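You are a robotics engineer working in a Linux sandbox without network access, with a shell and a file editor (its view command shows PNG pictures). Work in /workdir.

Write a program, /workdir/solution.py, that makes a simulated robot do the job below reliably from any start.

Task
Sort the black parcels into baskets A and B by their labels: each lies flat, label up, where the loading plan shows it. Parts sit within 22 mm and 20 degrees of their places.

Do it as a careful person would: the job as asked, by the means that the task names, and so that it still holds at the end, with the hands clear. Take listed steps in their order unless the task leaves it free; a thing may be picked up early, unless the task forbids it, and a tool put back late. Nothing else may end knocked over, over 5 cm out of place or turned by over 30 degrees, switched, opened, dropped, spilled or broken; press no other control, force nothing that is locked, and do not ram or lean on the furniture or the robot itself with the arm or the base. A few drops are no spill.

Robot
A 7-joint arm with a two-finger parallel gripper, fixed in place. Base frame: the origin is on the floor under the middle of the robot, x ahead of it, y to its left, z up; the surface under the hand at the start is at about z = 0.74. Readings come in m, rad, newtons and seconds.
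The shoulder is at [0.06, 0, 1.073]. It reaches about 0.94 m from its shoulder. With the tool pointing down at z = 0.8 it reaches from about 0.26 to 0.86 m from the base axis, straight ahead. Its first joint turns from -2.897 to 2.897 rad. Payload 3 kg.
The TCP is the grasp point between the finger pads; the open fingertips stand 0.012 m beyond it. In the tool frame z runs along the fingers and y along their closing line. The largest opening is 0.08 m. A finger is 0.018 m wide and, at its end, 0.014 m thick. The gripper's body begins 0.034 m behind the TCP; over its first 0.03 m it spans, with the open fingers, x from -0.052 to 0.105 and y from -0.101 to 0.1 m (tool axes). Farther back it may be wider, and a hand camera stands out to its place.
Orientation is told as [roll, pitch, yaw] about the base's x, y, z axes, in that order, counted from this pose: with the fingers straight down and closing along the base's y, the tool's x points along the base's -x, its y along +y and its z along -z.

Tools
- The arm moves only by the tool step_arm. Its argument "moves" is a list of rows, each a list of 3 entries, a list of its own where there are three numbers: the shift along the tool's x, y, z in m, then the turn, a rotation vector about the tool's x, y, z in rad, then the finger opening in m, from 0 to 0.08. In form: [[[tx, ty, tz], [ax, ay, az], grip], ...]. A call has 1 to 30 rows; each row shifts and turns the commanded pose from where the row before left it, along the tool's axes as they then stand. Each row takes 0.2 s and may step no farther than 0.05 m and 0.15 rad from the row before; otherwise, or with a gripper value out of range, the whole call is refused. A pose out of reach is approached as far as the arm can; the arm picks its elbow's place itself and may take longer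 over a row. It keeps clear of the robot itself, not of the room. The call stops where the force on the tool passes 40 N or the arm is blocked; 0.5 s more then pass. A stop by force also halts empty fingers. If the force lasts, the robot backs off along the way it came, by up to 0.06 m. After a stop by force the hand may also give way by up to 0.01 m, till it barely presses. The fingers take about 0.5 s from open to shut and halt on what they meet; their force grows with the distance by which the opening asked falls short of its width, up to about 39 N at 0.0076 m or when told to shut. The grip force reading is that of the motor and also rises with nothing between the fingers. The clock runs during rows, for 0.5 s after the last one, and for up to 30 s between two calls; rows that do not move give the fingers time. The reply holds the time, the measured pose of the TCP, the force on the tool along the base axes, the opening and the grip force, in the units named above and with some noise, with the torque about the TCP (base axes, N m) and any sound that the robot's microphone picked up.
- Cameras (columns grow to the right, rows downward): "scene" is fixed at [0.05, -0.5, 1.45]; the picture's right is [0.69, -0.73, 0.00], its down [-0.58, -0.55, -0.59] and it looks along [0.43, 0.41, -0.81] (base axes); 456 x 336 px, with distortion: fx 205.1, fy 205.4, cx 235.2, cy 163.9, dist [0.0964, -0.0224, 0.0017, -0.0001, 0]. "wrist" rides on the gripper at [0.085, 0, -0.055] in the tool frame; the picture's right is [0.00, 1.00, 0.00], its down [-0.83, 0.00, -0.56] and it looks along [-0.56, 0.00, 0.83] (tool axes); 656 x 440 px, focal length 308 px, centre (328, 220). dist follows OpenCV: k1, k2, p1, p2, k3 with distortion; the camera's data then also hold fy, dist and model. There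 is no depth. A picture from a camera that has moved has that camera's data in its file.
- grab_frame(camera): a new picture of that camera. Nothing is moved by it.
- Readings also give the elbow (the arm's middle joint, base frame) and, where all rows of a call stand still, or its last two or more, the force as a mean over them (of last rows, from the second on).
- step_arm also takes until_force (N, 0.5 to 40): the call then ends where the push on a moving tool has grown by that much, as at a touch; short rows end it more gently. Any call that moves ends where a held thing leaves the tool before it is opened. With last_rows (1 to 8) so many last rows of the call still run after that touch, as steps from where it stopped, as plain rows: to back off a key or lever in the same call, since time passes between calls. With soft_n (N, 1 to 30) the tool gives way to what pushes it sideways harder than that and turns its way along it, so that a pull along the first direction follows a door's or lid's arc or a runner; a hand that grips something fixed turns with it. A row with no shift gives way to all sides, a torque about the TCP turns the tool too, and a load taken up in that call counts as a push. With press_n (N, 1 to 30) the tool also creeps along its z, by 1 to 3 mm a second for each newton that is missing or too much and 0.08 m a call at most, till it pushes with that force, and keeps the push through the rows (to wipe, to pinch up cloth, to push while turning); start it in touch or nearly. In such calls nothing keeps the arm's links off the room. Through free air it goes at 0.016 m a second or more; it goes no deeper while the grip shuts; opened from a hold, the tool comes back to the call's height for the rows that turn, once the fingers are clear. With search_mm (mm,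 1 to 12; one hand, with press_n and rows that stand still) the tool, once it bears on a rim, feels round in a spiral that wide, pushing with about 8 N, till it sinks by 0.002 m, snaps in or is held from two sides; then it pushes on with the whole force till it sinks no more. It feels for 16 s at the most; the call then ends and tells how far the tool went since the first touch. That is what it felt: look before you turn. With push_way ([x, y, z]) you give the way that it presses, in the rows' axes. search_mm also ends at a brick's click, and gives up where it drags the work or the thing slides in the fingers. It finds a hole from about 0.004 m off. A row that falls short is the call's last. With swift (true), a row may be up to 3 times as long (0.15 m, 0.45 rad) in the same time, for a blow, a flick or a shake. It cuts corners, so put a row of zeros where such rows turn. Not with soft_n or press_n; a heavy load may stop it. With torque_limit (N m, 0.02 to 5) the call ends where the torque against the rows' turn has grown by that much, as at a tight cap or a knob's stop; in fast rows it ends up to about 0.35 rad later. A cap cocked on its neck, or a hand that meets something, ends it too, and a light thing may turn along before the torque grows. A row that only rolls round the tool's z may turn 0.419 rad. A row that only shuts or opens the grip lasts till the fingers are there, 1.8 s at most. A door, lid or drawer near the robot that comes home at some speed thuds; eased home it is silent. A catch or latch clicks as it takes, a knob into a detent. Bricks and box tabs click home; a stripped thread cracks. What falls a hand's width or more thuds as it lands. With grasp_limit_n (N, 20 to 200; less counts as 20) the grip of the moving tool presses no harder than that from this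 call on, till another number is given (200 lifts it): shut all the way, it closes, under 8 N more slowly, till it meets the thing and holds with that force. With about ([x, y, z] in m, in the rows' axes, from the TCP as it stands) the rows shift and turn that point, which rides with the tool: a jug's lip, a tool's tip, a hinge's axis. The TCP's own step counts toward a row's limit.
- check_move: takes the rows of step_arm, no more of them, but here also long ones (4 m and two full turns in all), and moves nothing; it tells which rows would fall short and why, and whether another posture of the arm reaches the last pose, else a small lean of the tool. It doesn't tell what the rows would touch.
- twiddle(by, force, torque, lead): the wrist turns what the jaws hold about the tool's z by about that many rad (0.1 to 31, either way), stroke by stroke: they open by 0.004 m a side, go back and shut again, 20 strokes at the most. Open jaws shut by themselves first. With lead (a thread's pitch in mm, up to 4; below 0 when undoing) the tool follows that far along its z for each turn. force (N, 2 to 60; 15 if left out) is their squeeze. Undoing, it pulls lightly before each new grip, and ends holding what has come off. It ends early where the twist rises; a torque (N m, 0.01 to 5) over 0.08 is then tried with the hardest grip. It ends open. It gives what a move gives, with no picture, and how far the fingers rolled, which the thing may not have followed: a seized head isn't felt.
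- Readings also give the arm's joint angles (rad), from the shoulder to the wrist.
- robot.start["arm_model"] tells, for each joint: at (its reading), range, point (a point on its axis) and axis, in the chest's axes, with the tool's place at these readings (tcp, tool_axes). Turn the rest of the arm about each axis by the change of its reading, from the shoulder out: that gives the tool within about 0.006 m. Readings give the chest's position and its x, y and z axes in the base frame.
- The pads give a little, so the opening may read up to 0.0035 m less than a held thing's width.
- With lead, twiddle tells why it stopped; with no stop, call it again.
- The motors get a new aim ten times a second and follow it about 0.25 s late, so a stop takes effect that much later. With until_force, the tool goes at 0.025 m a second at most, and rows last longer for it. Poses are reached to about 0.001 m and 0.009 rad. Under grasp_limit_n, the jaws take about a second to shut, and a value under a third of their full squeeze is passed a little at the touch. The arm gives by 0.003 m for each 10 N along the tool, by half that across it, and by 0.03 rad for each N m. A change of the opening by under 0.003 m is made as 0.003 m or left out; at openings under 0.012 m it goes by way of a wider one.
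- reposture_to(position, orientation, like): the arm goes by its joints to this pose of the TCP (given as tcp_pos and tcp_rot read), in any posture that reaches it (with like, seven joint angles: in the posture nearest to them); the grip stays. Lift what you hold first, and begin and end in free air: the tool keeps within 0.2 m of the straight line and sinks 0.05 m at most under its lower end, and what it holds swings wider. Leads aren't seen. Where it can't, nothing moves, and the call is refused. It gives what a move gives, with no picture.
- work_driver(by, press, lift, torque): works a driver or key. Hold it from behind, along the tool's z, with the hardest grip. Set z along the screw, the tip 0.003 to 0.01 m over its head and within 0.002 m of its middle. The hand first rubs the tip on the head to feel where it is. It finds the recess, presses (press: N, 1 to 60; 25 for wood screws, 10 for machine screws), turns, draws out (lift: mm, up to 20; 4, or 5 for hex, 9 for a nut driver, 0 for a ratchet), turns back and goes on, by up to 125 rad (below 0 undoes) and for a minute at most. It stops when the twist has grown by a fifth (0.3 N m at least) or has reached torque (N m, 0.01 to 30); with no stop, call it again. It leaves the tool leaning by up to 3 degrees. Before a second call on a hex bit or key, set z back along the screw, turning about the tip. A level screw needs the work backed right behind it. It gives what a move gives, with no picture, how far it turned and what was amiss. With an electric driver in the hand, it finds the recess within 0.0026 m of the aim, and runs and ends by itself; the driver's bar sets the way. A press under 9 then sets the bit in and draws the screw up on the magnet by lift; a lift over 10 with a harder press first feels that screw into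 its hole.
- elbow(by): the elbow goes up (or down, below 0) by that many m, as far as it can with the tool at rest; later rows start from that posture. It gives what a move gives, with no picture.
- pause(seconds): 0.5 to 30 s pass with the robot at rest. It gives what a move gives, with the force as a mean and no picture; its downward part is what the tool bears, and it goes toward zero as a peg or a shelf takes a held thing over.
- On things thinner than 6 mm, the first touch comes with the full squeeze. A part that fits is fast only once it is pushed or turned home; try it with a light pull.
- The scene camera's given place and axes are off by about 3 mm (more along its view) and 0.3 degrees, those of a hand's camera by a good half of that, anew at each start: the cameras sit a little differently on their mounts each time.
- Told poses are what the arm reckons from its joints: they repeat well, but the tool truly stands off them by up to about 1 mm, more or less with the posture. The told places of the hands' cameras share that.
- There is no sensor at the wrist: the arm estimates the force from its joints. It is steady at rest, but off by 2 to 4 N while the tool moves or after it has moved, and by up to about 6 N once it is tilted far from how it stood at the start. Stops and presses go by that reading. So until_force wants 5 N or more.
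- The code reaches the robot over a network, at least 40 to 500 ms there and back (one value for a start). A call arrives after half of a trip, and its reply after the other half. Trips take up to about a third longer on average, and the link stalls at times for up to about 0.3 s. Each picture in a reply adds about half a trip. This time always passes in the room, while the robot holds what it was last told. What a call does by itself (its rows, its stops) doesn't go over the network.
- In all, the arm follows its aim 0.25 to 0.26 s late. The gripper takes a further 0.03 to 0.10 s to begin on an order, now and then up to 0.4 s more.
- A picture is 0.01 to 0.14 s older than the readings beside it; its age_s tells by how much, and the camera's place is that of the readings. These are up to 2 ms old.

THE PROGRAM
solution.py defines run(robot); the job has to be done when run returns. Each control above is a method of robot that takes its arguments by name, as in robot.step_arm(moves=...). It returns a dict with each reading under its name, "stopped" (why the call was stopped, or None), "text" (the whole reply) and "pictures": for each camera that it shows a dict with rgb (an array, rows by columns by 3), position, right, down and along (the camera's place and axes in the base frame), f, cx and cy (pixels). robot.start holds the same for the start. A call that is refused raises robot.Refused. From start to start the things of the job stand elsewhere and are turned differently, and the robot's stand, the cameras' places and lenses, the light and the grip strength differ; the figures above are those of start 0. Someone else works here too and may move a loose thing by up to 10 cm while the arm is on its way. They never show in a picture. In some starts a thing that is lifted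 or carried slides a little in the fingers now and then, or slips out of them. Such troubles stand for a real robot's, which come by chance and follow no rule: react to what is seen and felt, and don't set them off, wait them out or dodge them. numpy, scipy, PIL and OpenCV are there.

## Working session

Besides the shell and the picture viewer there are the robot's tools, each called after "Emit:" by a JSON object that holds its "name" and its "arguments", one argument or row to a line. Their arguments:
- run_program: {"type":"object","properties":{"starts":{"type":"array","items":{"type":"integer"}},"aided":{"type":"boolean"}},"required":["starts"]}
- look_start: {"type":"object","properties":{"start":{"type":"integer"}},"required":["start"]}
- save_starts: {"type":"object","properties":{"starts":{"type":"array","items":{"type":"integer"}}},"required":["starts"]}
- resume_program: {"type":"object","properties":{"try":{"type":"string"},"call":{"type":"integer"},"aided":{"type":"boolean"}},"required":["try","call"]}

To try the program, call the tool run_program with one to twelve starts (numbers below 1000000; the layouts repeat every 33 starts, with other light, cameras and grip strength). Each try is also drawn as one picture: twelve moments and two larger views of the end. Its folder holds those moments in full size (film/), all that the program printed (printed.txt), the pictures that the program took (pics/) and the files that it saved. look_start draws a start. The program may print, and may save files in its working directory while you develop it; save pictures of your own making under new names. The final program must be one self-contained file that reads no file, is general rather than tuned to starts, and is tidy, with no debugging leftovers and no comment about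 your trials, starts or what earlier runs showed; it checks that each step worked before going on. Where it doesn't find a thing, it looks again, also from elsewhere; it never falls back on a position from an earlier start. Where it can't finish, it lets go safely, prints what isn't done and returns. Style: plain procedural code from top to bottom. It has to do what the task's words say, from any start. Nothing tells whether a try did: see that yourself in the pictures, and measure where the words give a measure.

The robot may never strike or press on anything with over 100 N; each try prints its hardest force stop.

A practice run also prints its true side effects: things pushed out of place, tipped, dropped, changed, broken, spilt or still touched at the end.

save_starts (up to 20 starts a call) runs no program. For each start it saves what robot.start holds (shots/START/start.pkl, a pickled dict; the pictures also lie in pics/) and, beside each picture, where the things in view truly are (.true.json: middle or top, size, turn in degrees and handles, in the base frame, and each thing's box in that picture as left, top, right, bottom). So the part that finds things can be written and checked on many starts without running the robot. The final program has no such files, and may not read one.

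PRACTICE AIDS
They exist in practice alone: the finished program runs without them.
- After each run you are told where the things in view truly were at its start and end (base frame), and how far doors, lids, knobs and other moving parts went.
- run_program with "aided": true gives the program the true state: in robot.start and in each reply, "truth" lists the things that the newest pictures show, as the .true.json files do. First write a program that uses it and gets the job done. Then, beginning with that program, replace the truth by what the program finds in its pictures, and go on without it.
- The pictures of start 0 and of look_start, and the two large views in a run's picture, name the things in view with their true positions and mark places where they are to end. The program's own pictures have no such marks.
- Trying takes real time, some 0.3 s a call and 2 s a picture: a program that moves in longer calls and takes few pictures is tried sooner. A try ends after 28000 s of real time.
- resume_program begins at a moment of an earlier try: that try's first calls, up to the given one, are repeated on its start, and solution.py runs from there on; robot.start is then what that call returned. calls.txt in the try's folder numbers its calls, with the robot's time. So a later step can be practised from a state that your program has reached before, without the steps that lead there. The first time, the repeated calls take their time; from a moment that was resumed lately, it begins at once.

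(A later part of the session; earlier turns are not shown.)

View /workdir/v/a.png

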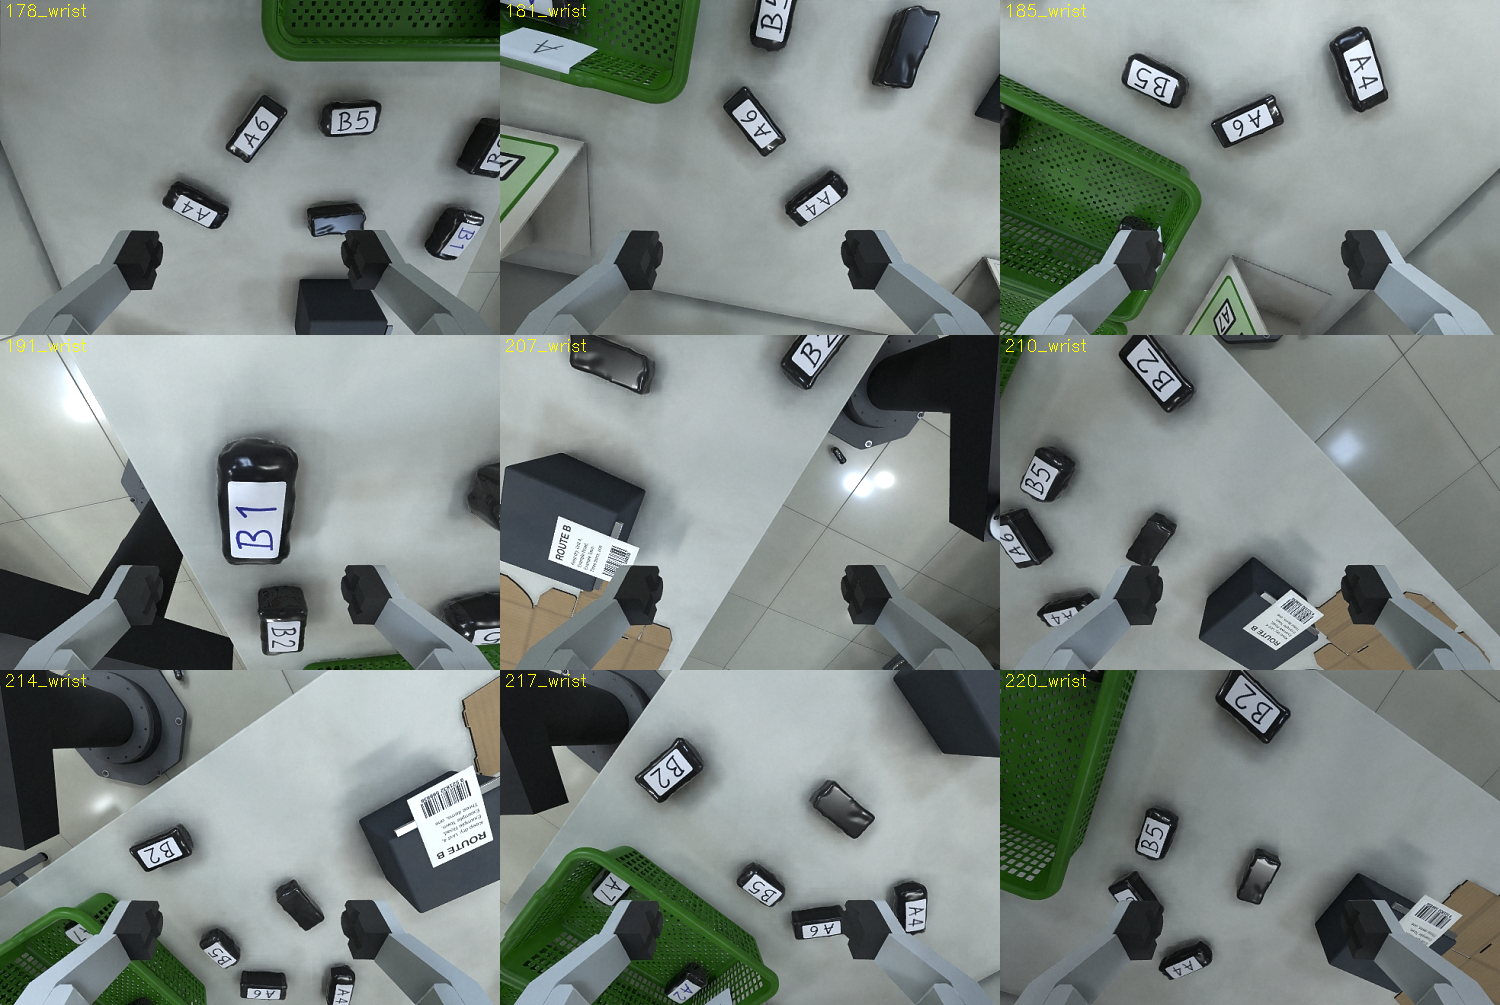

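```bash
cd /workdir; cat src/80_act.py src/40_arm.py
```

```text
# ---------------------------------------------------------------- doing a step

def close_in(job, parcel, pose):
    """Checks a parcel from close by. Gives it as seen, and the pose moved along with it."""
    lookout = backed_off(pose, 0.06)
    in_sight = pose[4] > -1 and label_up(parcel) and not screened(job, lookout, parcel.centre)
    path = route(job, lookout) if in_sight and clearance(job, obstacles(job), lookout, WIDEST) > 0.008 else None
    if path is not None:
        follow_route(job, path)
        view = take_view(job)
    else:
        view = view_from(job, parcel.centre, pose[3], 10, 0.19)
    before = changed(parcel)
    note_view(job, view)
    seen = next((other for other in job.parcels if other is parcel or (other.code and other.code == parcel.code)), None)
    if seen is None and any(other.view is view and level_distance(other.centre, before.centre) < 0.027
                            for other in job.parcels):
        raise Replan
    if seen is None or not (seen.view is view or refit_dark_parcel(job, view, seen)):
        forget(job, [parcel])
        job.letdowns.append(before.centre)
        raise Mishap("a parcel is not where it was")
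    turn = Rotation.from_matrix(seen.axes @ before.axes.T).as_rotvec(degrees=True)
    if np.linalg.norm(seen.centre - before.centre) > 0.012 or np.linalg.norm(turn) > 12:
        raise Replan
    point = seen.centre + turned(turn[2]) @ (pose[:3] - before.centre)
    if lies_on_ground(job, seen) and label_up(seen) and abs(pose[2] - before.centre[2]) < half_height(before):
        point[2] = max(point[2], pose[2])
    return seen, make_pose(point, pose[3] + turn[2], pose[4])


def pick_up(job, parcel, grip):
    parcel, pose = close_in(job, parcel, grip.pose)
    grip = next(possible(job, obstacles(job, parcel), parcel, [changed(grip, pose=pose)], 0.001), None)
    if grip is None:
        raise Replan
    set_fingers(job, grip.opening)
    travel(job, backed_off(pose, STAND_OFF))
    lose_track(job, parcel)
    if feel_towards(job, pose) > 0.004:
        raise Mishap("the fingers met something on their way to a parcel")
    set_fingers(job, 0)
    width = job.reading["opening"]
    if width < EMPTY_GRIP or (lies_ready(job, parcel) and abs(width - grip.width) > 0.007):
        job.letdowns.append(parcel.centre)
        set_fingers(job, grip.opening)
        raise Mishap("the fingers did not close on the parcel")
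    job.held = Record(parcel=parcel, pose=job.pose.copy(), width=width, turn=0)


def lose_track(job, parcel):
    """Drops what is known of a parcel's place, as it is about to be moved."""
    forget(job, [parcel])
    if parcel.code:
        job.places[parcel.code].sightings = []


def check_hold(job):
    if abs(job.reading["opening"] - job.held.width) > 0.008:
        raise Mishap("the parcel is no longer held as it was")


def let_go(job, play):
    move(job, [raised(job.pose, job.pose[2] + 0.001)])
    set_fingers(job, job.held.width + play)
    job.held = None


def put_down(job, pose, play):
    """Feels the held parcel down, lets go of it and backs off."""
    travel(job, raised(pose, pose[2] + (0.035 if not in_basket(job, pose[:3]) else 0.075)))
    check_hold(job)
    left = feel_towards(job, raised(pose, pose[2] - 0.004))
    check_hold(job)
    if left > (0.01 if in_basket(job, pose[:3]) else 0.03):
        raise Mishap("the parcel met something on its way down")
    parcel = carried(job.held.parcel, job.held.pose, job.pose)
    if np.abs(parcel.axes[2]).max() > 0.97:
        vertical = parcel.axes[:, np.abs(parcel.axes[2]).argmax()]
        parcel.axes = Rotation.align_vectors([np.sign(vertical[2]) * UP], [vertical])[0].as_matrix() @ parcel.axes
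        parcel.centre[2] = ground_at(job, parcel.centre) + half_height(parcel)
    let_go(job, play)
    job.parcels.append(parcel)
    follow(job, way_in(job.pose)[2:4], 0.015)
    return parcel


def look_again(job, parcel):
    """Sees where a parcel came to lie after it was handled."""
    set_fingers(job, WIDEST)
    if in_basket(job, parcel.centre):
        view = look_into_basket(job, parcel.centre, job.pose[3])
    else:
        view = look_at(job, parcel.centre, job.pose[3], 25, 0.24)
    seen = not any(other is parcel for other in job.parcels) or (
        lies_on_ground(job, parcel) and not label_up(parcel) and refit_dark_parcel(job, view, parcel))
    if not seen or len(job.parcels) < len(job.places):
        forget(job, [parcel])
        inspect(job, parcel.centre)


def carry(job, step):
    pick_up(job, step.parcel, step.grip)
    look_again(job, put_down(job, step.poses[1] + (job.held.pose - step.grip.pose) * [0, 0, 1, 0, 0], 0.016))


def check_load(job):
    """Checks over the basket that the parcel has not slid in the fingers and that the basket has not moved."""
    view, held = take_view(job), job.held
    load = carried(held.parcel, held.pose, job.pose)
    quad = find_labels(view, list(job.places)).get(load.code)
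    if quad is not None:
        top = load.axes[:, 2] * (load.size[2] / 2 - 0.001)
        middle, axes, _ = fit_label(view, quad, job.places[load.code].label, load.centre + top, load.axes)
        print('in hand',((middle-load.centre-top)@load.axes*1e3).round(1),round(np.degrees(np.arcsin(axes[2,0])),1))  # DEV
        if abs(axes[2, 0]) > 0.16 or np.linalg.norm(middle - load.centre - top) > 0.004:
            load = changed(load, centre=middle - axes[:, 2] * np.linalg.norm(top), axes=axes)
            held.parcel, held.pose = load, job.pose.copy()
    else: print('in hand: no label')  # DEV
    view.blocked |= silhouette(view, corners_of(load, 0.006))
    basket, _, share = fit_rim([view], job.basket, (10, 4))
    print('hover rim',((basket-job.basket)*[1e3,1e3,1]).round(1),round(share,2))  # DEV
    if share < 0.3 or level_distance(basket, job.basket) > 0.006:
        look_down_on_baskets(job, job.basket)


def stow(job, step):
    pick_up(job, step.parcel, step.grip)
    travel(job, raised(step.poses[1], BASKET_TOP + 0.05))
    check_hold(job)
    check_load(job)
    release = basket_release(job, obstacles(job), job.held.parcel, job.held)
    if release is None:
        raise Mishap("there is no room in the basket for the parcel as it is held")
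    look_again(job, put_down(job, release, RELEASE_PLAY))


def drag(job, step):
    parcel, pose = close_in(job, step.parcel, step.poses[0])
    stroke, points = step.poses[1] - step.poses[0], obstacles(job, parcel)
    hover, away = (press_hover(job, points, press, step.opening, 0.002) for press in (pose, pose + stroke))
    if hover is None or away is None:
        raise Replan
    set_fingers(job, step.opening)
    travel(job, hover)
    lose_track(job, parcel)
    feel_towards(job, shifted(pose, 0.016 * unit(pose[:3] - hover[:3])))
    if (not job.reading["stopped"] or job.pose[2] > pose[2] + 0.016
            or clearance(job, points, job.pose, step.opening) < 0.001):
        raise Mishap("the fingers did not come down on the parcel")
    start = raised(job.pose, np.clip(pose[2], job.pose[2] - 0.0025, job.pose[2]) - 0.0015)
    follow(job, [start, start + stroke], 0.005, until_force=25)
    follow(job, [raised(job.pose, job.pose[2] + 0.005), away], 0.015)
    job.parcels.append(carried(parcel, pose, pose + stroke))
    look_again(job, job.parcels[-1])


def push(job, step):
    parcel = step.parcel
    set_fingers(job, step.openings[0])
    travel(job, raised(step.poses[0], BASKET_TOP + 0.005))
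    lose_track(job, parcel)
    for opening, start, end in zip(step.openings, step.poses[::2], step.poses[1::2]):
        if feel_towards(job, start) > 0.004:
            raise Mishap("the fingers met something in the basket")
        set_fingers(job, opening)
        follow(job, [end], 0.005)
    back = 0.005 * unit(start[:3] - end[:3])
    follow(job, [shifted(end, back), raised(shifted(end, back), BASKET_TOP + 0.005)], 0.02)
    place = job.places[parcel.code]
    job.parcels.append(changed(parcel, centre=from_basket(job, [place.u, place.v, parcel.centre[2]])))
    look_again(job, job.parcels[-1])


def lift_clear(job):
    if job.pose[2] < BASKET_TOP:
        away = backed_off(job.pose, 0.035)
        move(job, [away, raised(away, max(away[2], BASKET_TOP + 0.03))], 0.02)


def set_down_here(job):
    """Feels what the hand holds down right below it, lets go and lifts the hand."""
    if job.held is not None:
        feel_towards(job, raised(job.pose, TABLE + FINGER_TIP))
        let_go(job, RELEASE_PLAY)
    lift_clear(job)


def free_hand(job):
    """Lifts the hand clear and sets what it still holds down: on a free spot, or failing that right below."""
    set_fingers(job, job.opening)
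    if job.reading["opening"] < EMPTY_GRIP:
        job.held = None
    job.doubts.append(job.pose[:3])
    lift_clear(job)
    if job.held is not None:
        job.held.width = job.reading["opening"]
        releases = islice(table_releases(job, obstacles(job), job.held.parcel, job.held, False), 12)
        pose = next((pose for pose in releases
                     if not worn_out(job, pose) and route(job, raised(pose, pose[2] + 0.035))), None)
        if pose is None:
            set_down_here(job)
        else:
            job.tried.append(pose)
            forget(job, [put_down(job, pose, 0.016)])
        job.doubts.append(job.pose[:3])
    set_fingers(job, WIDEST)


# ---------------------------------------------------------------- moving the arm
# A pose is [x, y, z, yaw, tilt]. At tilt 0 the fingers point down and close across
# direction(yaw), with the camera behind them. A positive tilt raises the camera.

def tool_axes(pose):
    sine, cosine = np.sin(np.radians(pose[4])), np.cos(np.radians(pose[4]))
    return turned(pose[3]) @ np.array([[cosine, 0, sine], [0, 1, 0], [-sine, 0, cosine]]) @ TOOL_DOWN


def make_pose(point, yaw, tilt=0.0):
    """A pose whose yaw is counted the way round that the last joint can follow."""
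    middle = heading(point) + 45
    return np.array([*point, middle + wrap(yaw - middle), tilt])


def shifted(pose, shift):
    return pose + np.r_[shift, 0, 0]


def raised(pose, z):
    return shifted(pose, (z - pose[2]) * UP)


def backed_off(pose, distance):
    return shifted(pose, -distance * tool_axes(pose)[:, 2])


def between(start, goal, step, turn):
    """Evenly spaced poses after start, up to and including goal."""
    count = max(np.linalg.norm(goal[:3] - start[:3]) / step, np.linalg.norm(goal[3:] - start[3:]) / turn)
    return np.linspace(start, goal, max(int(np.ceil(count)), 1) + 1)[1:]


def wrist_to_shoulder(job, pose):
    """The way to the shoulder in the tool's axes, from the wrist joint when that is as near to it as it can be."""
    inward = (job.shoulder - pose[:3]) @ tool_axes(pose) - WRIST_HUB
    return inward - WRIST_OFFSET * direction(heading(inward))


def in_reach(job, pose, spare=0.0):
    """A quick test of the arm's length and of the last joint's range."""
    inward, rough = wrist_to_shoulder(job, pose), pose[3] - heading(pose)
    roll = rough + wrap(heading(inward) - rough)
    return 0.27 + spare < np.linalg.norm(inward) < ARM_LENGTH - spare and abs(roll - 45) < 172 - 700 * spare


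def note_reading(job, reading):
    job.reading = reading
    job.axes = Rotation.from_euler("xyz", reading["tcp_rot"]).as_matrix() @ TOOL_DOWN
    yaw = heading(job.axes[:, 1]) - 90
    tilt = np.degrees(np.arctan2(job.axes[2, 0], -job.axes[2, 2]))
    job.pose = make_pose(reading["tcp_pos"], yaw, tilt)


def rows_through(job, poses, largest_turn=0.14):
    rows, point, axes = [], job.pose[:3], job.axes
    for pose in poses:
        turn = Rotation.from_matrix(axes.T @ tool_axes(pose)).as_rotvec()
        parts = int(np.linalg.norm(turn) / largest_turn) + 1
        for _ in range(parts):
            rows.append([(axes.T @ (pose[:3] - point) / parts).tolist(), (turn / parts).tolist(), job.opening])
            axes = axes @ Rotation.from_rotvec(turn / parts).as_matrix()
        point = pose[:3]
    return rows


def arm_can_follow(job, path):
    """Asks the robot whether it would get through these poses from where it stands."""
    poses = [pose for start, goal in zip([job.pose, *path], path) for pose in between(start, goal, 1.0, 50)]
    try:
        reply = job.robot.check_move(moves=rows_through(job, poses, 1.0))
    except job.robot.Refused:
        return False
    return "row " not in str(reply.get("would fall short", ""))


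def distance_to(job, pose):
    return np.linalg.norm(job.pose[:3] - pose[:3])


def move(job, path, step=0.04, **limits):
    """Goes through the poses in straight lines, resting at each. Tells whether nothing stopped it."""
    poses = []
    for start, goal in zip([job.pose, *path], path):
        poses += [*between(start, goal, step, 7), goal]
    rows = rows_through(job, poses)
    for first in range(0, len(rows), 30):
        note_reading(job, job.robot.step_arm(moves=rows[first:first + 30], **limits))
        if job.reading["stopped"]:
            return False
    return True


def follow(job, path, step=0.04, slack=0.005, **limits):
    """Moves along a path and checks that the hand has arrived."""
    if not move(job, path, step, **limits) or distance_to(job, path[-1]) > slack:
        raise Mishap(f"a move ended early ({job.reading['stopped'] or 'short of its goal'})")


def feel_towards(job, pose):
    """Goes slowly towards the pose until something is touched. Tells how far was left to go."""
    if move(job, [shifted(pose, 0.012 * unit(job.pose[:3] - pose[:3]))], step=0.005, until_force=6):
        move(job, [pose], step=0.003, until_force=6)
    return distance_to(job, pose)


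def retreat(job):
    """Rises above everything, draws a stretched arm in and takes any twist out of its shoulder."""
    high = raised(job.pose, max(job.pose[2], FREE_HEIGHT))
    move(job, [high])
    if np.linalg.norm(wrist_to_shoulder(job, high)) > ARM_LENGTH - 0.02:
        move(job, [shifted(high, -0.1 * direction(heading(high)))])
    bearing, roll = np.radians([heading(job.pose), heading(job.pose) - job.pose[3]]).tolist()
    like = [bearing, 0.0, 0.0, job.reading["joint angles"][3], 0.0, 1.0, roll]
    print('unwind',np.round(job.reading["joint angles"],2),end=' ')  # DEV
    if job.pose[2] > FREE_HEIGHT - 0.05:
        with suppress(job.robot.Refused):
            note_reading(job, job.robot.reposture_to(position=job.reading["tcp_pos"],
                                                     orientation=job.reading["tcp_rot"], like=like))
    print(np.round(job.reading["joint angles"],2))  # DEV


def unwind(job):
    """Retreats before the shoulder's twist runs into a joint's limit."""
    if abs(job.reading["joint angles"][2]) > 1.2:
        retreat(job)


def set_fingers(job, opening):
    job.opening = float(np.clip(opening, 0, WIDEST))
    still = [[0, 0, 0], [0, 0, 0], job.opening]
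    note_reading(job, job.robot.step_arm(moves=[still], grasp_limit_n=GRIP_FORCE))
```

```bash
cd /workdir; cat src/10_head.py src/65_room.py; cat chk.py
```

```text
"""Sorts the black parcels into baskets A and B as the loading plan shows them.

The robot finds the baskets, reads the plan and surveys the table with its hand
camera. It then loads one parcel after the other, end rows first. The hand is too
wide to reach the ends of a basket, so a parcel for an end row is set down in the
middle and pushed home. A parcel that cannot be gripped is dragged clear, and one
whose label is not up is turned over in quarter turns.

Lengths are in metres and angles in degrees.
"""
from contextlib import suppress
from functools import partial
from itertools import islice, product, takewhile
from types import SimpleNamespace as Record

import cv2
import numpy as np
from scipy.optimize import least_squares
from scipy.spatial import KDTree
from scipy.spatial.distance import cdist
from scipy.spatial.transform import Rotation

TABLE = 0.74
UP = np.array([0.0, 0.0, 1.0])

# The two baskets stand side by side. In their frame u runs across both of them to
# the right, v away from the robot and the origin lies on the table between them.
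BASKET_PITCH = 0.245
BASKET_FLOOR = TABLE + 0.003
BASKET_TOP = TABLE + 0.089
RIM_EDGE = TABLE + 0.078
RIM_HALF = np.array([0.119, 0.153])
MOUTH_HALF = np.array([0.109, 0.136])
FLOOR_HALF = np.array([0.097, 0.126])
BASKET_CORNER = 0.03
HAND_PLAY = np.array([0.047, 0.027])
END_ROW = 0.05
FRONT_EDGE = -0.19

FREE_HEIGHT = TABLE + 0.34
ARM_LENGTH = 0.713
WRIST_HUB = np.array([0.0, 0.0, -0.207])
WRIST_OFFSET = 0.088
WRIST_RADIUS = 0.067
CAMERA_ON_TOOL = np.array([0.085, 0.0, -0.055])
SIGHT_LINE = np.array([-0.42, 0.0, 0.908])
TOOL_DOWN = np.diag([-1.0, 1.0, -1.0])
FINGER_TIP = 0.012
FINGER_THICK = 0.0145
FINGER_TAPER = 0.12
FINGER_HALF = 0.009
FINGER_PARTS = [(-0.007, FINGER_TIP, 0.016), (-0.02, -0.007, 0.019), (-0.034, -0.02, 0.027)]
RELEASE_PLAY = 0.006
STAND_OFF = 0.045
WIDEST = 0.08
EMPTY_GRIP = 0.012
GRIP_FORCE = 22

NEIGHBOURHOOD = 0.24
STEPS_PER_PARCEL = 10
DRAG_LENGTHS = (0.02, 0.035, 0.05, 0.07, 0.09, 0.12, 0.15, 0.19, 0.24)
USUAL_HEIGHT = 0.027
FACE_AREA = 0.003
PARCEL_SPREAD = 0.5
FEEDER_TOP = TABLE + 0.08
LABEL_OVERHANG = 0.042
ALL_CODES = [letter + digit for letter in "AB" for digit in "123456789"]


class Mishap(Exception):
    """A step did not go as planned."""


class Replan(Exception):
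    """A closer look has shown that a step has to be planned anew."""


# ---------------------------------------------------------------- keeping clear
# Obstacles are clouds of points. The hand is a set of boxes along the tool's axes.

def parcel_points(parcel):
    return parcel.centre + box_surface(parcel.size / 2, 0.007) @ parcel.axes.T


def obstacles(job, ignored=None):
    clouds = job.clutter + [parcel_points(parcel) for parcel in job.parcels if parcel is not ignored]
    for side in (-1, 1):
        for share in np.linspace(0, 1, 11):
            half = FLOOR_HALF + share * (MOUTH_HALF - FLOOR_HALF)
            clouds.append(basket_ring(job, side, half, BASKET_FLOOR + share * (BASKET_TOP - BASKET_FLOOR), 0.008))
        clouds += [basket_ring(job, side, RIM_HALF + 0.001, z, 0.008) for z in (RIM_EDGE - 0.003, BASKET_TOP)]
    if len(job.board):
        left, right = np.linspace(*job.board[:2], 20), np.linspace(*job.board[2:], 20)
        behind = 0.04 * direction(heading(job.board[1] - job.board[0]))
        clouds.append(np.linspace(left, right, 28).reshape(-1, 3))
        for edge in (left, right, left + behind, right + behind):
            clouds.append(np.linspace(edge, at_height(edge, TABLE), 16).reshape(-1, 3))
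    return np.vstack(clouds)


def hand_boxes(opening):
    """Lower and upper corners of the fingers, the hand's body, the camera and the flange."""
    boxes = [[[-0.026, -0.101, -0.05], [0.026, 0.101, -0.034]], [[-0.033, -0.101, -0.11], [0.033, 0.101, -0.05]],
             [[-0.052, -0.03, -0.11], [0.0, 0.03, -0.041]], [[0.0, -0.022, -0.11], [0.097, 0.022, -0.047]],
             [[0.09, -0.022, -0.11], [0.11, 0.022, -0.062]], [[-0.055, -0.055, -0.3], [0.055, 0.055, -0.11]]]
    for side, (low, high, thick) in product((-1, 1), FINGER_PARTS):
        inner, outer = sorted([side * opening / 2, side * (opening / 2 + thick)])
        boxes.append([[-FINGER_HALF, inner, low], [FINGER_HALF, outer, high]])
    return np.array(boxes)


def gap_to(points, origin, axes, boxes):
    """How far the points stay outside the boxes, up to 0.03."""
    local = (points - origin) @ axes
    local = local[((local > boxes.min((0, 1)) - 0.03) & (local < boxes.max((0, 1)) + 0.03)).all(1)]
    outside = np.abs(local[:, None] - boxes.mean(1)) - (boxes[:, 1] - boxes[:, 0]) / 2
    return outside.max(2).min(initial=0.03)


def parcel_clearance(points, parcel):
    return gap_to(points, parcel.centre, parcel.axes, np.array([[-parcel.size / 2, parcel.size / 2]]))


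def wrist_balls(inward):
    """Balls that hold the wrist, in the tool's axes. The more the tool is in line with the arm, the wider it swings."""
    stretch = np.linalg.norm(inward)
    bend = np.degrees(np.arccos(-inward[2] / stretch) - np.arccos(min(stretch / ARM_LENGTH, 1)))
    rolls = np.radians(heading(inward) + 22 + np.interp(bend, [-20, 5, 60], [180, 84, 57]) * np.linspace(-1, 1, 13))
    return WRIST_HUB + 0.105 * np.column_stack([np.cos(rolls), np.sin(rolls), 0 * rolls])


def clearance(job, points, pose, opening):
    """How far the hand and the wrist stay from the obstacles and the table, or -1 beyond the arm's length."""
    inward = wrist_to_shoulder(job, pose)
    if np.linalg.norm(inward) > max(ARM_LENGTH, np.linalg.norm(wrist_to_shoulder(job, job.pose)) + 0.001):
        return -1.0
    axes, boxes = tool_axes(pose), hand_boxes(opening)
    balls = pose[:3] + wrist_balls(inward) @ axes.T
    high = points[points[:, 2] > balls[:, 2].min() - WRIST_RADIUS - 0.03]
    wrist = cdist(high, balls).min(initial=balls[:, 2].min() - TABLE) - WRIST_RADIUS
    lowest = pose[2] + (boxes * axes[2]).min(1).sum(1).min()
    return min(gap_to(points, pose[:3], axes, boxes), wrist, 4 * (lowest - TABLE))


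def nearby(points, centre, radius):
    return points[level_distance(points, centre) < radius]


def carried(parcel, start, goal):
    """The parcel as it lies after riding with the hand from one pose to another."""
    turn = tool_axes(goal) @ tool_axes(start).T
    return changed(parcel, centre=goal[:3] + turn @ (parcel.centre - start[:3]), axes=turn @ parcel.axes)


def route(job, goal):
    """The lowest clear way to the pose, or None: up, across, down to where the room gets tight, and on."""
    points, start = obstacles(job), job.pose

    def room(pose, swing=0.0):
        hand = clearance(job, points, pose, job.reading["opening"])
        if job.held is None:
            return hand
        load = carried(job.held.parcel, job.held.pose, pose)
        height = load.centre[2] - half_height(load) - TABLE if swing else 1.0
        return min(hand, parcel_clearance(points, load) - swing, height - swing)

    def clear(poses, margin, swing=0.0, step=0.01):
        return all(room(pose, swing) >= margin for first, last in zip(poses, poses[1:])
                   for pose in (first, *between(first, last, step, 10)))

    exits = [[], [backed_off(start, STAND_OFF)]]
    detours = [[], [make_pose(from_basket(job, [0, -0.05, 0]), (start[3] + goal[3]) / 2)]]
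    heights = TABLE + np.array([0, 0.07, 0.10, 0.13, 0.16, 0.21, 0.27, 0.33, 0.39])
    for way_out, detour, z in product(exits, detours, heights):
        across = [raised(pose, max(pose[2], z)) for pose in ([start, *way_out][-1], *detour, goal)]
        if (clear(across, 0.011, 0.01, 0.02) and clear([start, *way_out, across[0]], min(room(start), 0.006) - 0.004)
                and clear([across[-1], goal], max(min(room(goal), 0.006) - 0.003, 0))
                and arm_can_follow(job, [*way_out, *across, goal])):
            roomy = takewhile(lambda pose: room(pose) > 0.008, between(across[-1], goal, 0.005, 10))
            return [*way_out, *across, [across[-1], *roomy][-1], goal]
    return None


def follow_route(job, path):
    """A long way may end a little off, so the way down starts from a new reading. Its tight end is felt along."""
    *across, brink, goal = path
    follow(job, across, slack=0.015)
    if distance_to(job, across[-1]) > .003: print('   drift', round(distance_to(job, across[-1])*1e3,1))  # DEV
    if distance_to(job, brink) > 0.002:
        follow(job, [brink])
    if distance_to(job, goal) > 0.002: print('   tight', round(distance_to(job, goal)*1e3,1))  # DEV
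    if distance_to(job, goal) > 0.002:
        follow(job, [goal], 0.005, until_force=10)


def travel(job, goal):
    path = route(job, goal)
    if path is None:
        raise Mishap("the hand has no clear way")
    follow_route(job, path)

"""chk.py < pasted 'truly, at the end' lines: worst true distance and turn from the plan's places."""
import re,sys,numpy as np
C='A1 A2 A3 A4 A5 A6 A7 B1 B2 B3 B4 B5 B6'.split()
def place(c):
    k=int(c[1])-1
    return np.array([(-1 if c[0]=='A' else 1)*.1225+(-1,1)[k%2]*.0474,(.097,.0323,-.0323,-.097)[k//2]])
for line in sys.stdin:
    if not line.strip(): continue
    name,rest=line.split(':',1)
    N=np.array(re.findall(r'-?\d+\.?\d*',rest),float).reshape(-1,4); P,b=N[:13],N[13]
    a=np.radians(b[3]); R=np.array([[np.cos(a),-np.sin(a)],[np.sin(a),np.cos(a)]])
    d=np.array([np.linalg.norm((p[:2]-b[:2])@R-place(c)) for p,c in zip(P,C)]); t=np.abs((P[:,3]-b[3]+180)%360-180)
    print(name,f'worst {d.max()*1e3:.1f} mm ({C[d.argmax()]}), {t.max():.0f} deg, z {P[:,2].min()}..{P[:,2].max()}')
```

```bash
cd /workdir; cat src/70_steps.py
```

```text
# ---------------------------------------------------------------- planning a step
# A grip is a pose, the width to grip, the opening to come with and the tilt to turn by.

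def misplacement(job, parcel):
    """How far a parcel is from its place along u and v, and by how much it is turned."""
    place, (u, v, _) = job.places[parcel.code], to_basket(job, parcel.centre)
    return u - place.u, v - place.v, wrap(heading(parcel.axes[:, 0]) - job.basket[2])


def lies_ready(job, parcel):
    return parcel.code is not None and label_up(parcel) and lies_on_ground(job, parcel)


def at_home(job, parcel):
    if not lies_ready(job, parcel):
        return False
    du, dv, turn = misplacement(job, parcel)
    return np.hypot(du, dv) < 0.018 and abs(turn) < 15


def open_places_beside(job, code):
    """The codes of the other places in a place's column that are not filled yet."""
    filled = [code, *(parcel.code for parcel in job.parcels if at_home(job, parcel)), *job.given_up]
    return [other for other, place in job.places.items()
            if other not in filled and abs(place.u - job.places[code].u) < 0.03]


def is_due(job, parcel):
    """A parcel for a middle row has to wait for those at the ends of its column."""
    return (parcel.code is None or abs(job.places[parcel.code].v) > END_ROW
            or all(abs(job.places[code].v) < END_ROW for code in open_places_beside(job, parcel.code)))


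def column_yaw(job, code):
    """The hand's yaw over a place: it fits into the basket only with its camera towards the middle."""
    return job.basket[2] + 180 * (job.places[code].spot[0] < 0)


def upright_grips(parcel):
    """Grips for moving a parcel without turning it over, the plainest first."""
    foot, top = parcel.centre[2] + half_height(parcel) * np.array([-1, 1])
    tilts, shifts = (0, 18, -18, 35, -30, 48), (0, -0.01, 0.01, -0.02, 0.02)
    for tilt, shift, axis, side in product(tilts, shifts, (1, 2, 0), (1, -1)):
        yaw = heading(side * parcel.axes[:, axis]) - 90
        length = np.abs(direction(yaw) @ parcel.axes) @ parcel.size
        if abs(parcel.axes[2, axis]) < 0.7 and parcel.size[axis] < WIDEST - 0.008 and abs(shift) < length / 2 - 0.009:
            z = max(foot + FINGER_TIP + 0.004 + 0.003 * (tilt != 0), top - 0.016)
            yield Record(pose=make_pose(at_height(parcel.centre + shift * direction(yaw), z), yaw, tilt), turn=0,
                         width=np.abs(direction(yaw + 90) @ parcel.axes) @ parcel.size)


def turning_grips(parcel):
    """Grips for the next quarter turn: a lying parcel is stood on end, a standing one laid label up."""
    length, width, height = parcel.size
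    if abs(parcel.axes[2, 0]) > 0.7:
        point = parcel.centre + (length / 2 - 0.016) * UP + (0.019 - height / 2) * parcel.axes[:, 2]
        for tilt in (-45, 60):
            yield Record(pose=make_pose(point, heading(tilt * parcel.axes[:, 2]), tilt), turn=-90 * np.sign(tilt),
                         width=width)
        return
    for tilt, side in product((45, -30), (1, -1)):
        point = parcel.centre + side * (length / 2 - 0.016) * parcel.axes[:, 0]
        point[2] += max(0.019 - half_height(parcel), 0)
        yield Record(pose=make_pose(point, heading(tilt * side * parcel.axes[:, 0]), tilt), turn=-90 * np.sign(tilt),
                     width=width if abs(parcel.axes[2, 2]) > 0.7 else height)


def onward_grips(job, parcel):
    """The grips that take a parcel to its next stage: into the basket if its label is up, else over."""
    if not lies_on_ground(job, parcel):
        return []
    if not label_up(parcel):
        return turning_grips(parcel)
    if parcel.code is None:
        return islice(upright_grips(parcel), 2)
    yaw = heading(parcel.axes[:, 0]) + column_yaw(job, parcel.code) - job.basket[2]
    return [grip for grip in islice(upright_grips(parcel), 8) if abs(wrap(grip.pose[3] - yaw)) < 1]


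def way_in(pose):
    """Poses that the hand passes when it comes to a pose or leaves it, empty or loaded."""
    away = backed_off(pose, STAND_OFF)
    return [pose, backed_off(pose, STAND_OFF / 2), away, shifted(away, 0.06 * UP), shifted(pose, 0.06 * UP)]


def has_room(job, points, pose, opening, margin):
    return all(in_reach(job, passed) and clearance(job, points, passed, opening) > margin for passed in way_in(pose))


def possible(job, points, parcel, grips, margin):
    """Those of the grips that leave this much room, each with the widest opening that does."""
    points, own = nearby(points, parcel.centre, 0.35), parcel_points(parcel)
    for grip in grips:
        for play in (0.018, 0.012, 0.007):
            opening = min(grip.width + play, WIDEST)
            if (has_room(job, points, grip.pose, opening, margin)
                    and gap_to(own, grip.pose[:3], tool_axes(grip.pose), hand_boxes(opening)) > 0.001):
                yield changed(grip, opening=opening)
                break


def worn_out(job, pose):
    """Whether much the same pose has been tried twice already."""
    return sum(level_distance(tried[:3], pose[:3]) < 0.007 and np.abs(tried[3:] - pose[3:]).max() < 8
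               for tried in job.tried) > 1


def can_go_on(job, points, parcel, margin):
    """Whether a parcel can be gripped for its next stage with ease."""
    grips = possible(job, points, parcel, onward_grips(job, parcel), margin)
    return any(in_reach(job, backed_off(grip.pose, STAND_OFF), 0.02) and in_reach(job, grip.pose, 0.02)
               and not worn_out(job, grip.pose) for grip in grips)


def inside_table(job, point):
    """How far a point is within the stretch of table on which things were seen to stand."""
    return cv2.pointPolygonTest(job.table, np.float32(point[:2]), True)


def resting_pose(job, parcel, grip, spot, yaw, tilt):
    """The hand's pose that sets a parcel held in the grip pose down on the spot."""
    pose = make_pose(spot, yaw, tilt)
    load = carried(parcel, grip, pose)
    rest = at_height(spot, ground_at(job, spot) + half_height(load))
    return make_pose(pose[:3] + rest - load.centre, yaw, tilt)


def table_releases(job, points, parcel, grip, onward, avoided=()):
    """Poses for setting a parcel down in a roomy spot, if onward is set such that it can go on from there."""
    spots = from_basket(job, grid(np.arange(-0.6, 0.6, 0.025), np.arange(-0.125, 0.35, 0.025), [TABLE]))
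    spots = np.array([spot for spot in spots if inside_table(job, spot) > 0.015 and not in_basket(job, spot)])
    inset = np.array([inside_table(job, spot) for spot in spots])
    room = KDTree(points[:, :2]).query(spots[:, :2])[0]
    for other in avoided:
        room *= level_distance(spots, other.centre) > NEIGHBOURHOOD + 0.02
    cost = (0.08 * level_distance(spots, parcel.centre) - np.minimum(room, 0.13) - 0.6 * np.minimum(inset, 0.11)
            + 0.3 * np.maximum(np.abs(np.linalg.norm(spots[:, :2], axis=1) - 0.56) - 0.1, 0)
            + 0.1 * (side_of(job, parcel.centre) * to_basket(job, spots)[:, 0] < 0))
    for index in [index for index in np.argsort(cost) if room[index] > 0.05][:120:2]:
        near = nearby(points, spots[index], 0.35)
        for turn in (0, 30, -30, 60, -60, 90, -90, 120, -120, 150, -150, 180):
            pose = resting_pose(job, parcel, grip.pose, spots[index], grip.pose[3] + turn, grip.pose[4] + grip.turn)
            load = carried(parcel, grip.pose, pose)
            if (in_reach(job, pose, 0.03) and has_room(job, near, pose, grip.width + 0.016, 0.009)
                    and parcel_clearance(near, load) > 0.022 and (not onward or can_go_on(job, near, load, 0.01))):
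                yield pose
                break


def basket_release(job, points, parcel, grip):
    """The pose that sets a parcel down as near to its place as the hand fits, or None."""
    place, best, choice = job.places[parcel.code], 0.0, None
    yaw = grip.pose[3] + job.basket[2] - heading(parcel.axes[:, 0])
    points = nearby(points, from_basket(job, [place.u, 0, 0]), 0.2)
    for inward, v in product((0, 0.003, 0.007), np.sign(place.v) * np.arange(0.014, 0.033, 0.001)):
        spot = from_basket(job, [place.u - np.sign(place.spot[0]) * inward, v, 0])
        pose = resting_pose(job, parcel, grip.pose, spot, yaw, 0)
        room = min(clearance(job, points, pose, grip.width + RELEASE_PLAY),
                   parcel_clearance(points, carried(parcel, grip.pose, pose)))
        score = min(room, 0.004) - 0.1 * inward + 0.03 * abs(v)
        if room > 0.0005 and score > best:
            best, choice = score, pose
    return choice


def plan_stow(job, points, parcel):
    if lies_ready(job, parcel):
        for grip in possible(job, points, parcel, onward_grips(job, parcel), 0.003):
            release = basket_release(job, points, parcel, grip)
            if release is not None and (np.abs(release - grip.pose) > [0.006, 0.006, 0.006, 8, 8]).any():
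                yield Record(action=stow, parcel=parcel, grip=grip, poses=[grip.pose, release])


def plan_turn(job, points, parcel):
    if not label_up(parcel):
        grips = list(possible(job, points, parcel, onward_grips(job, parcel), 0.004))
        for onward, grip in product((True, False), grips):
            for release in islice(table_releases(job, points, parcel, grip, onward), 2):
                yield Record(action=carry, parcel=parcel, grip=grip, poses=[grip.pose, release])


def plan_carry(job, points, parcel, avoided=(), margin=0.004):
    onward = lies_on_ground(job, parcel)
    for grip in islice(possible(job, points, parcel, upright_grips(parcel), margin), 4):
        for release in islice(table_releases(job, points, parcel, grip, onward, avoided), 2):
            yield Record(action=carry, parcel=parcel, grip=grip, poses=[grip.pose, release])


def presses(parcel):
    """Poses and openings in which both fingertips, or just one, touch a parcel's top, with the patch they touch."""
    wide, long = sorted((parcel.axes * parcel.size).T, key=lambda axis: np.linalg.norm(axis[:2]))[1:]
    offsets = [*np.outer((0, 0.13, -0.13), wide), *np.outer((0.2, -0.2, 0.32, -0.32), long), wide / 4, -wide / 4]
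    for finger, offset, tilt, yaw in product((0, 1, -1), offsets, (0, -17, 17, -32, 32, 39, 46), range(0, 360, 15)):
        rise = np.min((parcel.size / 2 - offset @ parcel.axes * np.sign(parcel.axes[2]))
                      / np.maximum(np.abs(parcel.axes[2]), 1e-6))
        top = parcel.centre + offset + rise * UP
        axes = tool_axes(make_pose(top, yaw, tilt))
        edge = axes @ [-np.sign(tilt) * FINGER_HALF, finger * (WIDEST + FINGER_THICK) / 2, FINGER_TIP]
        half = np.array([FINGER_HALF * (tilt == 0), FINGER_THICK / (1 + abs(finger)), 0])
        yield Record(pose=make_pose(top - edge, yaw, tilt), opening=WIDEST * abs(finger),
                     patch=top + box_corners(-half, half) @ axes.T)


def slides(parcel, press, shift):
    """Whether a press is far enough behind the parcel's leading edges for it to slide rather than tip over."""
    way = unit(shift) @ parcel.axes
    lever = parcel.size / 2 - ((press.patch - parcel.centre) @ parcel.axes * np.sign(way)).min(0)
    return (lever >= 1.7 * half_height(parcel) * np.abs(way)).all()


def can_press(job, points, pose, opening):
    return (all(in_reach(job, shifted(pose, lift * UP)) for lift in (-0.008, 0.04))
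            and clearance(job, points, pose, opening) > 0.004)


def press_hover(job, points, pose, opening, margin):
    """Where the hand comes from to press, and goes afterwards: above the pose, or else back along its axis."""
    for hover in (shifted(pose, 0.03 * UP), backed_off(pose, STAND_OFF)):
        way = np.vstack([np.linspace(pose, hover, 4), np.linspace(hover, shifted(hover, 0.06 * UP), 4)[1:]])
        if all(clearance(job, points, passed, opening) > margin for passed in way):
            return hover
    return None


def can_be_gripped(job, points, parcel, margin):
    grips = possible(job, points, parcel, upright_grips(parcel), margin)
    return any(in_reach(job, grip.pose, 0.015) for grip in grips)


def can_visit(job, points, pose, opening):
    return can_press(job, points, pose, opening) and press_hover(job, points, pose, opening, 0.004) is not None


def plan_twist(job, points, parcel):
    """Turns a parcel that lies across a basket, with a fingertip on each end of its top, until it can be gripped."""
    if not in_basket(job, parcel.centre) or abs(parcel.axes[2, 0]) > 0.2:
        return
    points, opening = nearby(points, parcel.centre, 0.35), 0.68 * parcel.size[0]
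    top = parcel.centre + (half_height(parcel) + FINGER_TIP) * UP
    gap = min(parcel_clearance(points, parcel), 0.003) - 0.003
    for skew, side in product((0, 15, -15), (90, -90)):
        pose = make_pose(top, heading(parcel.axes[:, 0]) + side + skew)
        for turn in (50, -50, 35, -35, 65, -65, 20, -20) if can_visit(job, points, pose, opening) else ():
            way = np.linspace(pose + [0, 0, 0, turn, 0], pose, 7)
            if (can_visit(job, points, way[0], opening)
                    and all(can_press(job, points, passed, opening)
                            and parcel_clearance(points, carried(parcel, pose, passed)) > gap for passed in way)
                    and can_be_gripped(job, points, carried(parcel, pose, way[0]), 0.005)):
                yield Record(action=drag, parcel=parcel, opening=opening, poses=[pose, way[0]])


def plan_drag(job, points, parcel):
    """Drags a parcel by its top to where it can go on, be gripped or be twisted, else nearer or off its support."""
    def can_be_twisted(moved):
        return any(plan_twist(job, points, moved))

    def falls_flat(moved):
        return not lies_on_ground(job, parcel) and parcel_clearance(points, moved) > max(gap + 0.005, 0.003)

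    def is_nearer(moved):
        return level_distance(moved.centre, goal.centre) < level_distance(parcel.centre, goal.centre) - 0.025

    def can_lie_at(centre):
        return parcel_clearance(points, changed(parcel, centre=centre)) > gap

    points, margin = nearby(points, parcel.centre, 0.5), 0.005 if in_basket(job, parcel.centre) else 0.012
    touches = (press for press in presses(parcel) if can_visit(job, points, press.pose, press.opening))
    touches = list(islice((press for press in touches if not worn_out(job, press.pose)), 120))
    ends = [changed(parcel, centre=parcel.centre + length * direction(job.basket[2] + yaw))
            for length, yaw in product(DRAG_LENGTHS, range(0, 360, 15))]
    gap = min(parcel_clearance(points, parcel), 0.006) - 0.002
    ends = [end for end in ends if touches and inside_table(job, end.centre) > 0 and can_lie_at(end.centre)]
    hopes = [*(partial(test, job, points, margin=margin) for test in (can_go_on, can_be_gripped)), can_be_twisted]
    goal = next((end for will_do, end in product(hopes, ends) if will_do(end)), parcel)
    for steady, will_do, end in product((True, False), [*hopes, is_nearer, falls_flat], ends):
        shifts = np.linspace(end.centre - parcel.centre, 0, int(level_distance(end.centre, parcel.centre) / 0.02) + 3)
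        suitable = [press for press in touches if slides(parcel, press, shifts[0]) == steady]
        if suitable and will_do(end) and all(can_lie_at(parcel.centre + shift) for shift in shifts):
            for press in suitable:
                way = [shifted(press.pose, shift) for shift in shifts]
                if (all(can_press(job, points, pose, press.opening) for pose in way)
                        and can_visit(job, points, way[0], press.opening)):
                    yield Record(action=drag, parcel=parcel, opening=press.opening, poses=[press.pose, way[0]])
                    break


def push_aim(job, parcel):
    """How far out a parcel in its column is to be pushed, or None if it is not."""
    if not lies_ready(job, parcel) or not is_due(job, parcel):
        return None
    place, (du, dv, turn) = job.places[parcel.code], misplacement(job, parcel)
    short, aim = -np.sign(place.v) * dv, abs(place.v)
    if abs(du) > 0.015 or abs(turn) > 30 or short > aim + 0.005:
        return None
    if aim > END_ROW:
        return aim + 0.002 if short > 0.005 or (abs(turn) > 12 and short > -0.004) else None
    if open_places_beside(job, parcel.code):
        return aim + 0.013 if short > -0.008 else None
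    return aim if short > 0.014 else None


def plan_push(job, points, parcel):
    """Pushes with the back of a finger, in strokes that stay within the hand's play in the basket."""
    aim = push_aim(job, parcel)
    if aim is None:
        return
    u, v, _ = to_basket(job, parcel.centre)
    place = job.places[parcel.code]
    way, middle = np.sign(place.v), place.u - place.spot[0]
    u = middle + np.clip(u - middle, -HAND_PLAY[0], HAND_PLAY[0])
    ahead = parcel.size[1] / 2 + FINGER_THICK + FINGER_TAPER * (parcel.size[2] - 0.004)
    slack = 0.005 + FINGER_HALF * abs(np.sin(np.radians(misplacement(job, parcel)[2])))
    reached, poses, openings = way * v, [], []
    while (aim - reached > 0.002 or not poses) and len(openings) < 3:
        half = np.clip(min(reached - ahead - slack + HAND_PLAY[1], aim - ahead - HAND_PLAY[1]), 0, WIDEST / 2)
        half *= half > 0.007
        stroke = reached - ahead - slack - half, min(aim - ahead - half, HAND_PLAY[1])
        poses += [make_pose(from_basket(job, [u, way * along, BASKET_FLOOR + FINGER_TIP + 0.004]),
                            column_yaw(job, parcel.code)) for along in stroke]
        openings.append(2 * half)
        reached = stroke[1] + half + ahead
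    goal = changed(parcel, centre=parcel.centre + (way * reached - v) * direction(job.basket[2] + 90))
    if (parcel_clearance(points, goal) > -0.003
            and all(clearance(job, points, pose, openings[index // 2]) > 0.0005 for index, pose in enumerate(poses))):
        yield Record(action=push, parcel=parcel, openings=openings, poses=poses)


def arm_can_visit(job, poses):
    return arm_can_follow(job, [way_in(pose)[index] for pose in poses for index in (3, 2, 0, 4)])


def first_step(job, planners, parcels):
    """The first step that the planners find for any of the parcels and that the arm can follow."""
    for planner, parcel in product(planners, parcels):
        steps = (step for step in planner(job, obstacles(job, parcel), parcel) if not worn_out(job, step.poses[0]))
        for step in islice(steps, 6):
            if arm_can_visit(job, step.poses[:2]):
                return step
            if not arm_can_visit(job, step.poses[:1]):
                job.tried += [step.poses[0]] * 2
    return None


def make_room(job, due, waiting):
    """Moves a parcel that is due but lies awkwardly, or else one that is in its way."""
    awkward = [parcel for parcel in due if not can_go_on(job, obstacles(job, parcel), parcel, 0.004)]
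    in_the_way = [parcel for parcel in waiting if in_basket(job, parcel.centre)
                  or any(level_distance(parcel.centre, other.centre) < NEIGHBOURHOOD for other in awkward)]
    return (first_step(job, [plan_carry, plan_drag], awkward)
            or first_step(job, [partial(plan_carry, avoided=awkward)], in_the_way))


def free_stray(job, astray):
    """Moves a parcel that lies wrongly in a basket, or else unloads one of those that hem it in."""
    planners = [plan_carry, plan_twist, plan_drag]
    step = first_step(job, planners, astray)
    for stray in astray:
        around = [parcel for parcel in job.parcels if at_home(job, parcel) and abs(job.places[parcel.code].v) < END_ROW
                  and side_of(job, parcel.centre) == side_of(job, stray.centre)]
        unloaded = changed(job)
        forget(unloaded, around)
        if step is None and around and first_step(unloaded, planners, [stray]):
            around.sort(key=lambda parcel: level_distance(parcel.centre, stray.centre))
            step = first_step(job, [partial(plan_carry, margin=0.0015), plan_drag], around)
    return step


def choose_step(job):
    """Tidies what is in the baskets, then takes what is due from the table, else makes room for it."""
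    parcels = sorted((parcel for parcel in job.parcels if parcel.code not in job.given_up),
                     key=lambda parcel: -parcel.centre[2] - half_height(parcel))
    inside = [parcel for parcel in parcels if in_basket(job, parcel.centre)]
    astray = [parcel for parcel in inside if not at_home(job, parcel)]
    due = [parcel for parcel in parcels if not in_basket(job, parcel.centre) and is_due(job, parcel)]
    tall = [parcel for parcel in due if parcel.centre[2] + half_height(parcel) > TABLE + 0.05]
    return (first_step(job, [plan_push], astray)
            or first_step(job, [plan_turn], tall)
            or first_step(job, [plan_stow], [parcel for parcel in astray if is_due(job, parcel)])
            or free_stray(job, astray)
            or first_step(job, [plan_push], inside)
            or first_step(job, [plan_stow, plan_turn], due)
            or make_room(job, due, [parcel for parcel in parcels if not is_due(job, parcel)]))
```

```bash
cd /workdir; cmp solution.py runs/033_start26/solution.py && echo same; python3 - <<'E'
import cv2,numpy as np
T=[]
for s in range(20,32):
    im=cv2.imread(f'runs/033_start{s}/film.png')[600:,655:1265]
    cv2.putText(im,str(s),(10,30),0,1,(0,0,255),2); T.append(im)
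for k in range(2):
    t=T[6*k:6*k+6]
    cv2.imwrite(f'v/end{k}.png',np.vstack([np.hstack(t[:3]),np.hstack(t[3:])]))
E
for s in $(seq 20 31); do echo "$s: $(tail -1 runs/033_start$s/printed.txt) $(tail -1 runs/033_start$s/calls.txt)"; done
```

```text
same
20: All parcels are in their places. 856 1480.5 s grab_frame
21: All parcels are in their places. 757 1167.7 s grab_frame
22: All parcels are in their places. 991 1570.5 s grab_frame
23: All parcels are in their places. 877 1510.9 s grab_frame
24: All parcels are in their places. 728 1149.0 s grab_frame
25: All parcels are in their places. 802 1315.8 s grab_frame
26: Not in place: B1. 1474 2078.4 s grab_frame
27: All parcels are in their places. 1341 1937.7 s grab_frame
28: All parcels are in their places. 1123 1721.2 s grab_frame
29: All parcels are in their places. 788 1239.2 s grab_frame
30: All parcels are in their places. 781 1296.0 s grab_frame
31: All parcels are in their places. 888 1581.5 s grab_frame
```

Emit:
{"name": "run_program", "arguments": {
  "starts": [32]
}}

```text
start 32: the program ran to its end; ended at 1148 s after 739 calls; force stops 0; side effects: none; picture: runs/034_start32/film.png
truly, at the start (base frame, m): 
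truly, at the end (base frame, m): route parcel middle [0.598, 0.29, 0.755], turned -90.0 degrees; route parcel middle [0.597, 0.197, 0.759], turned -89.0 degrees; route parcel middle [0.527, 0.288, 0.756], turned -90.0 degrees; route parcel middle [0.543, 0.195, 0.757], turned -90.0 degrees; route parcel middle [0.458, 0.29, 0.754], turned -90.0 degrees; route parcel middle [0.475, 0.197, 0.758], turned -90.0 degrees; route parcel middle [0.403, 0.291, 0.76], turned -90.0 degrees; route parcel middle [0.597, 0.046, 0.758], turned -90.0 degrees; route parcel middle [0.597, -0.05, 0.757], turned -89.0 degrees; route parcel middle [0.543, 0.045, 0.754], turned -90.0 degrees; route parcel middle [0.526, -0.049, 0.756], turned -90.0 degrees; route parcel middle [0.474, 0.045, 0.759], turned -90.0 degrees; route parcel middle [0.459, -0.049, 0.755], turned -90.0 degrees; double basket middle [0.5, 0.12, 0.785], turned -90.0 degrees; loading plan middle [0.84, -0.003, 0.873], turned -92.0 degrees
truly, parts that move: brown mailer right inner wall turns from 90 (shut) to 0 (open) degrees: 0 at the start, 0 to 0 on the way, 0 at the end
Trying again: a parcel is not where it was.
All parcels are in their places.
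```

```bash
cd /workdir; cmp solution.py runs/034_start32/solution.py && echo same; echo "32: [0.598, 0.29, 0.755] -90.0 [0.597, 0.197, 0.759] -89.0 [0.527, 0.288, 0.756] -90.0 [0.543, 0.195, 0.757] -90.0 [0.458, 0.29, 0.754] -90.0 [0.475, 0.197, 0.758] -90.0 [0.403, 0.291, 0.76] -90.0 [0.597, 0.046, 0.758] -90.0 [0.597, -0.05, 0.757] -89.0 [0.543, 0.045, 0.754] -90.0 [0.526, -0.049, 0.756] -90.0 [0.474, 0.045, 0.759] -90.0 [0.459, -0.049, 0.755] -90.0 [0.5, 0.12, 0.785] -90.0" | python3 chk.py; for s in runs/033_start* runs/034_start32; do echo "== $s"; sed -E 's/stopped in row [0-9]+: //' $s/printed.txt | sort | uniq -c | cut -c1-150; done; grep -n -i -E "DEV|open\(|truth|pickle" solution.py; wc -l solution.py
```

```text
same
32 worst 10.7 mm (A4), 1 deg, z 0.754..0.76
== runs/033_start20
      1 All parcels are in their places.
      1 Trying again: a move ended early (the held thing left the tool; the commanded pose is now the measured one).
      1 Trying again: the fingers did not close on the parcel.
== runs/033_start21
      1 All parcels are in their places.
      1 Trying again: the fingers met something on their way to a parcel.
== runs/033_start22
      1 All parcels are in their places.
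      4 Trying again: a move ended early (the held thing left the tool; the commanded pose is now the measured one).
      1 Trying again: the fingers did not close on the parcel.
== runs/033_start23
      1 All parcels are in their places.
      1 Trying again: the fingers did not close on the parcel.
== runs/033_start24
      1 All parcels are in their places.
== runs/033_start25
      1 All parcels are in their places.
== runs/033_start26
      1 Not in place: B1.
      3 Trying again: a move ended early (the held thing left the tool; the commanded pose is now the measured one).
== runs/033_start27
      1 All parcels are in their places.
      5 Trying again: a move ended early (the held thing left the tool; the commanded pose is now the measured one).
      1 Trying again: the parcel met something on its way down.
== runs/033_start28
      1 All parcels are in their places.
      7 Trying again: a move ended early (the held thing left the tool; the commanded pose is now the measured one).
== runs/033_start29
      1 All parcels are in their places.
== runs/033_start30
      1 All parcels are in their places.
      1 Trying again: a move ended early (short of its goal).
== runs/033_start31
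      1 All parcels are in their places.
      6 Trying again: a move ended early (the held thing left the tool; the commanded pose is now the measured one).
      1 Trying again: a parcel is not where it was.
      2 Trying again: the parcel is no longer held as it was.
== runs/034_start32
      1 All parcels are in their places.
      1 Trying again: a parcel is not where it was.
1954 solution.py
```

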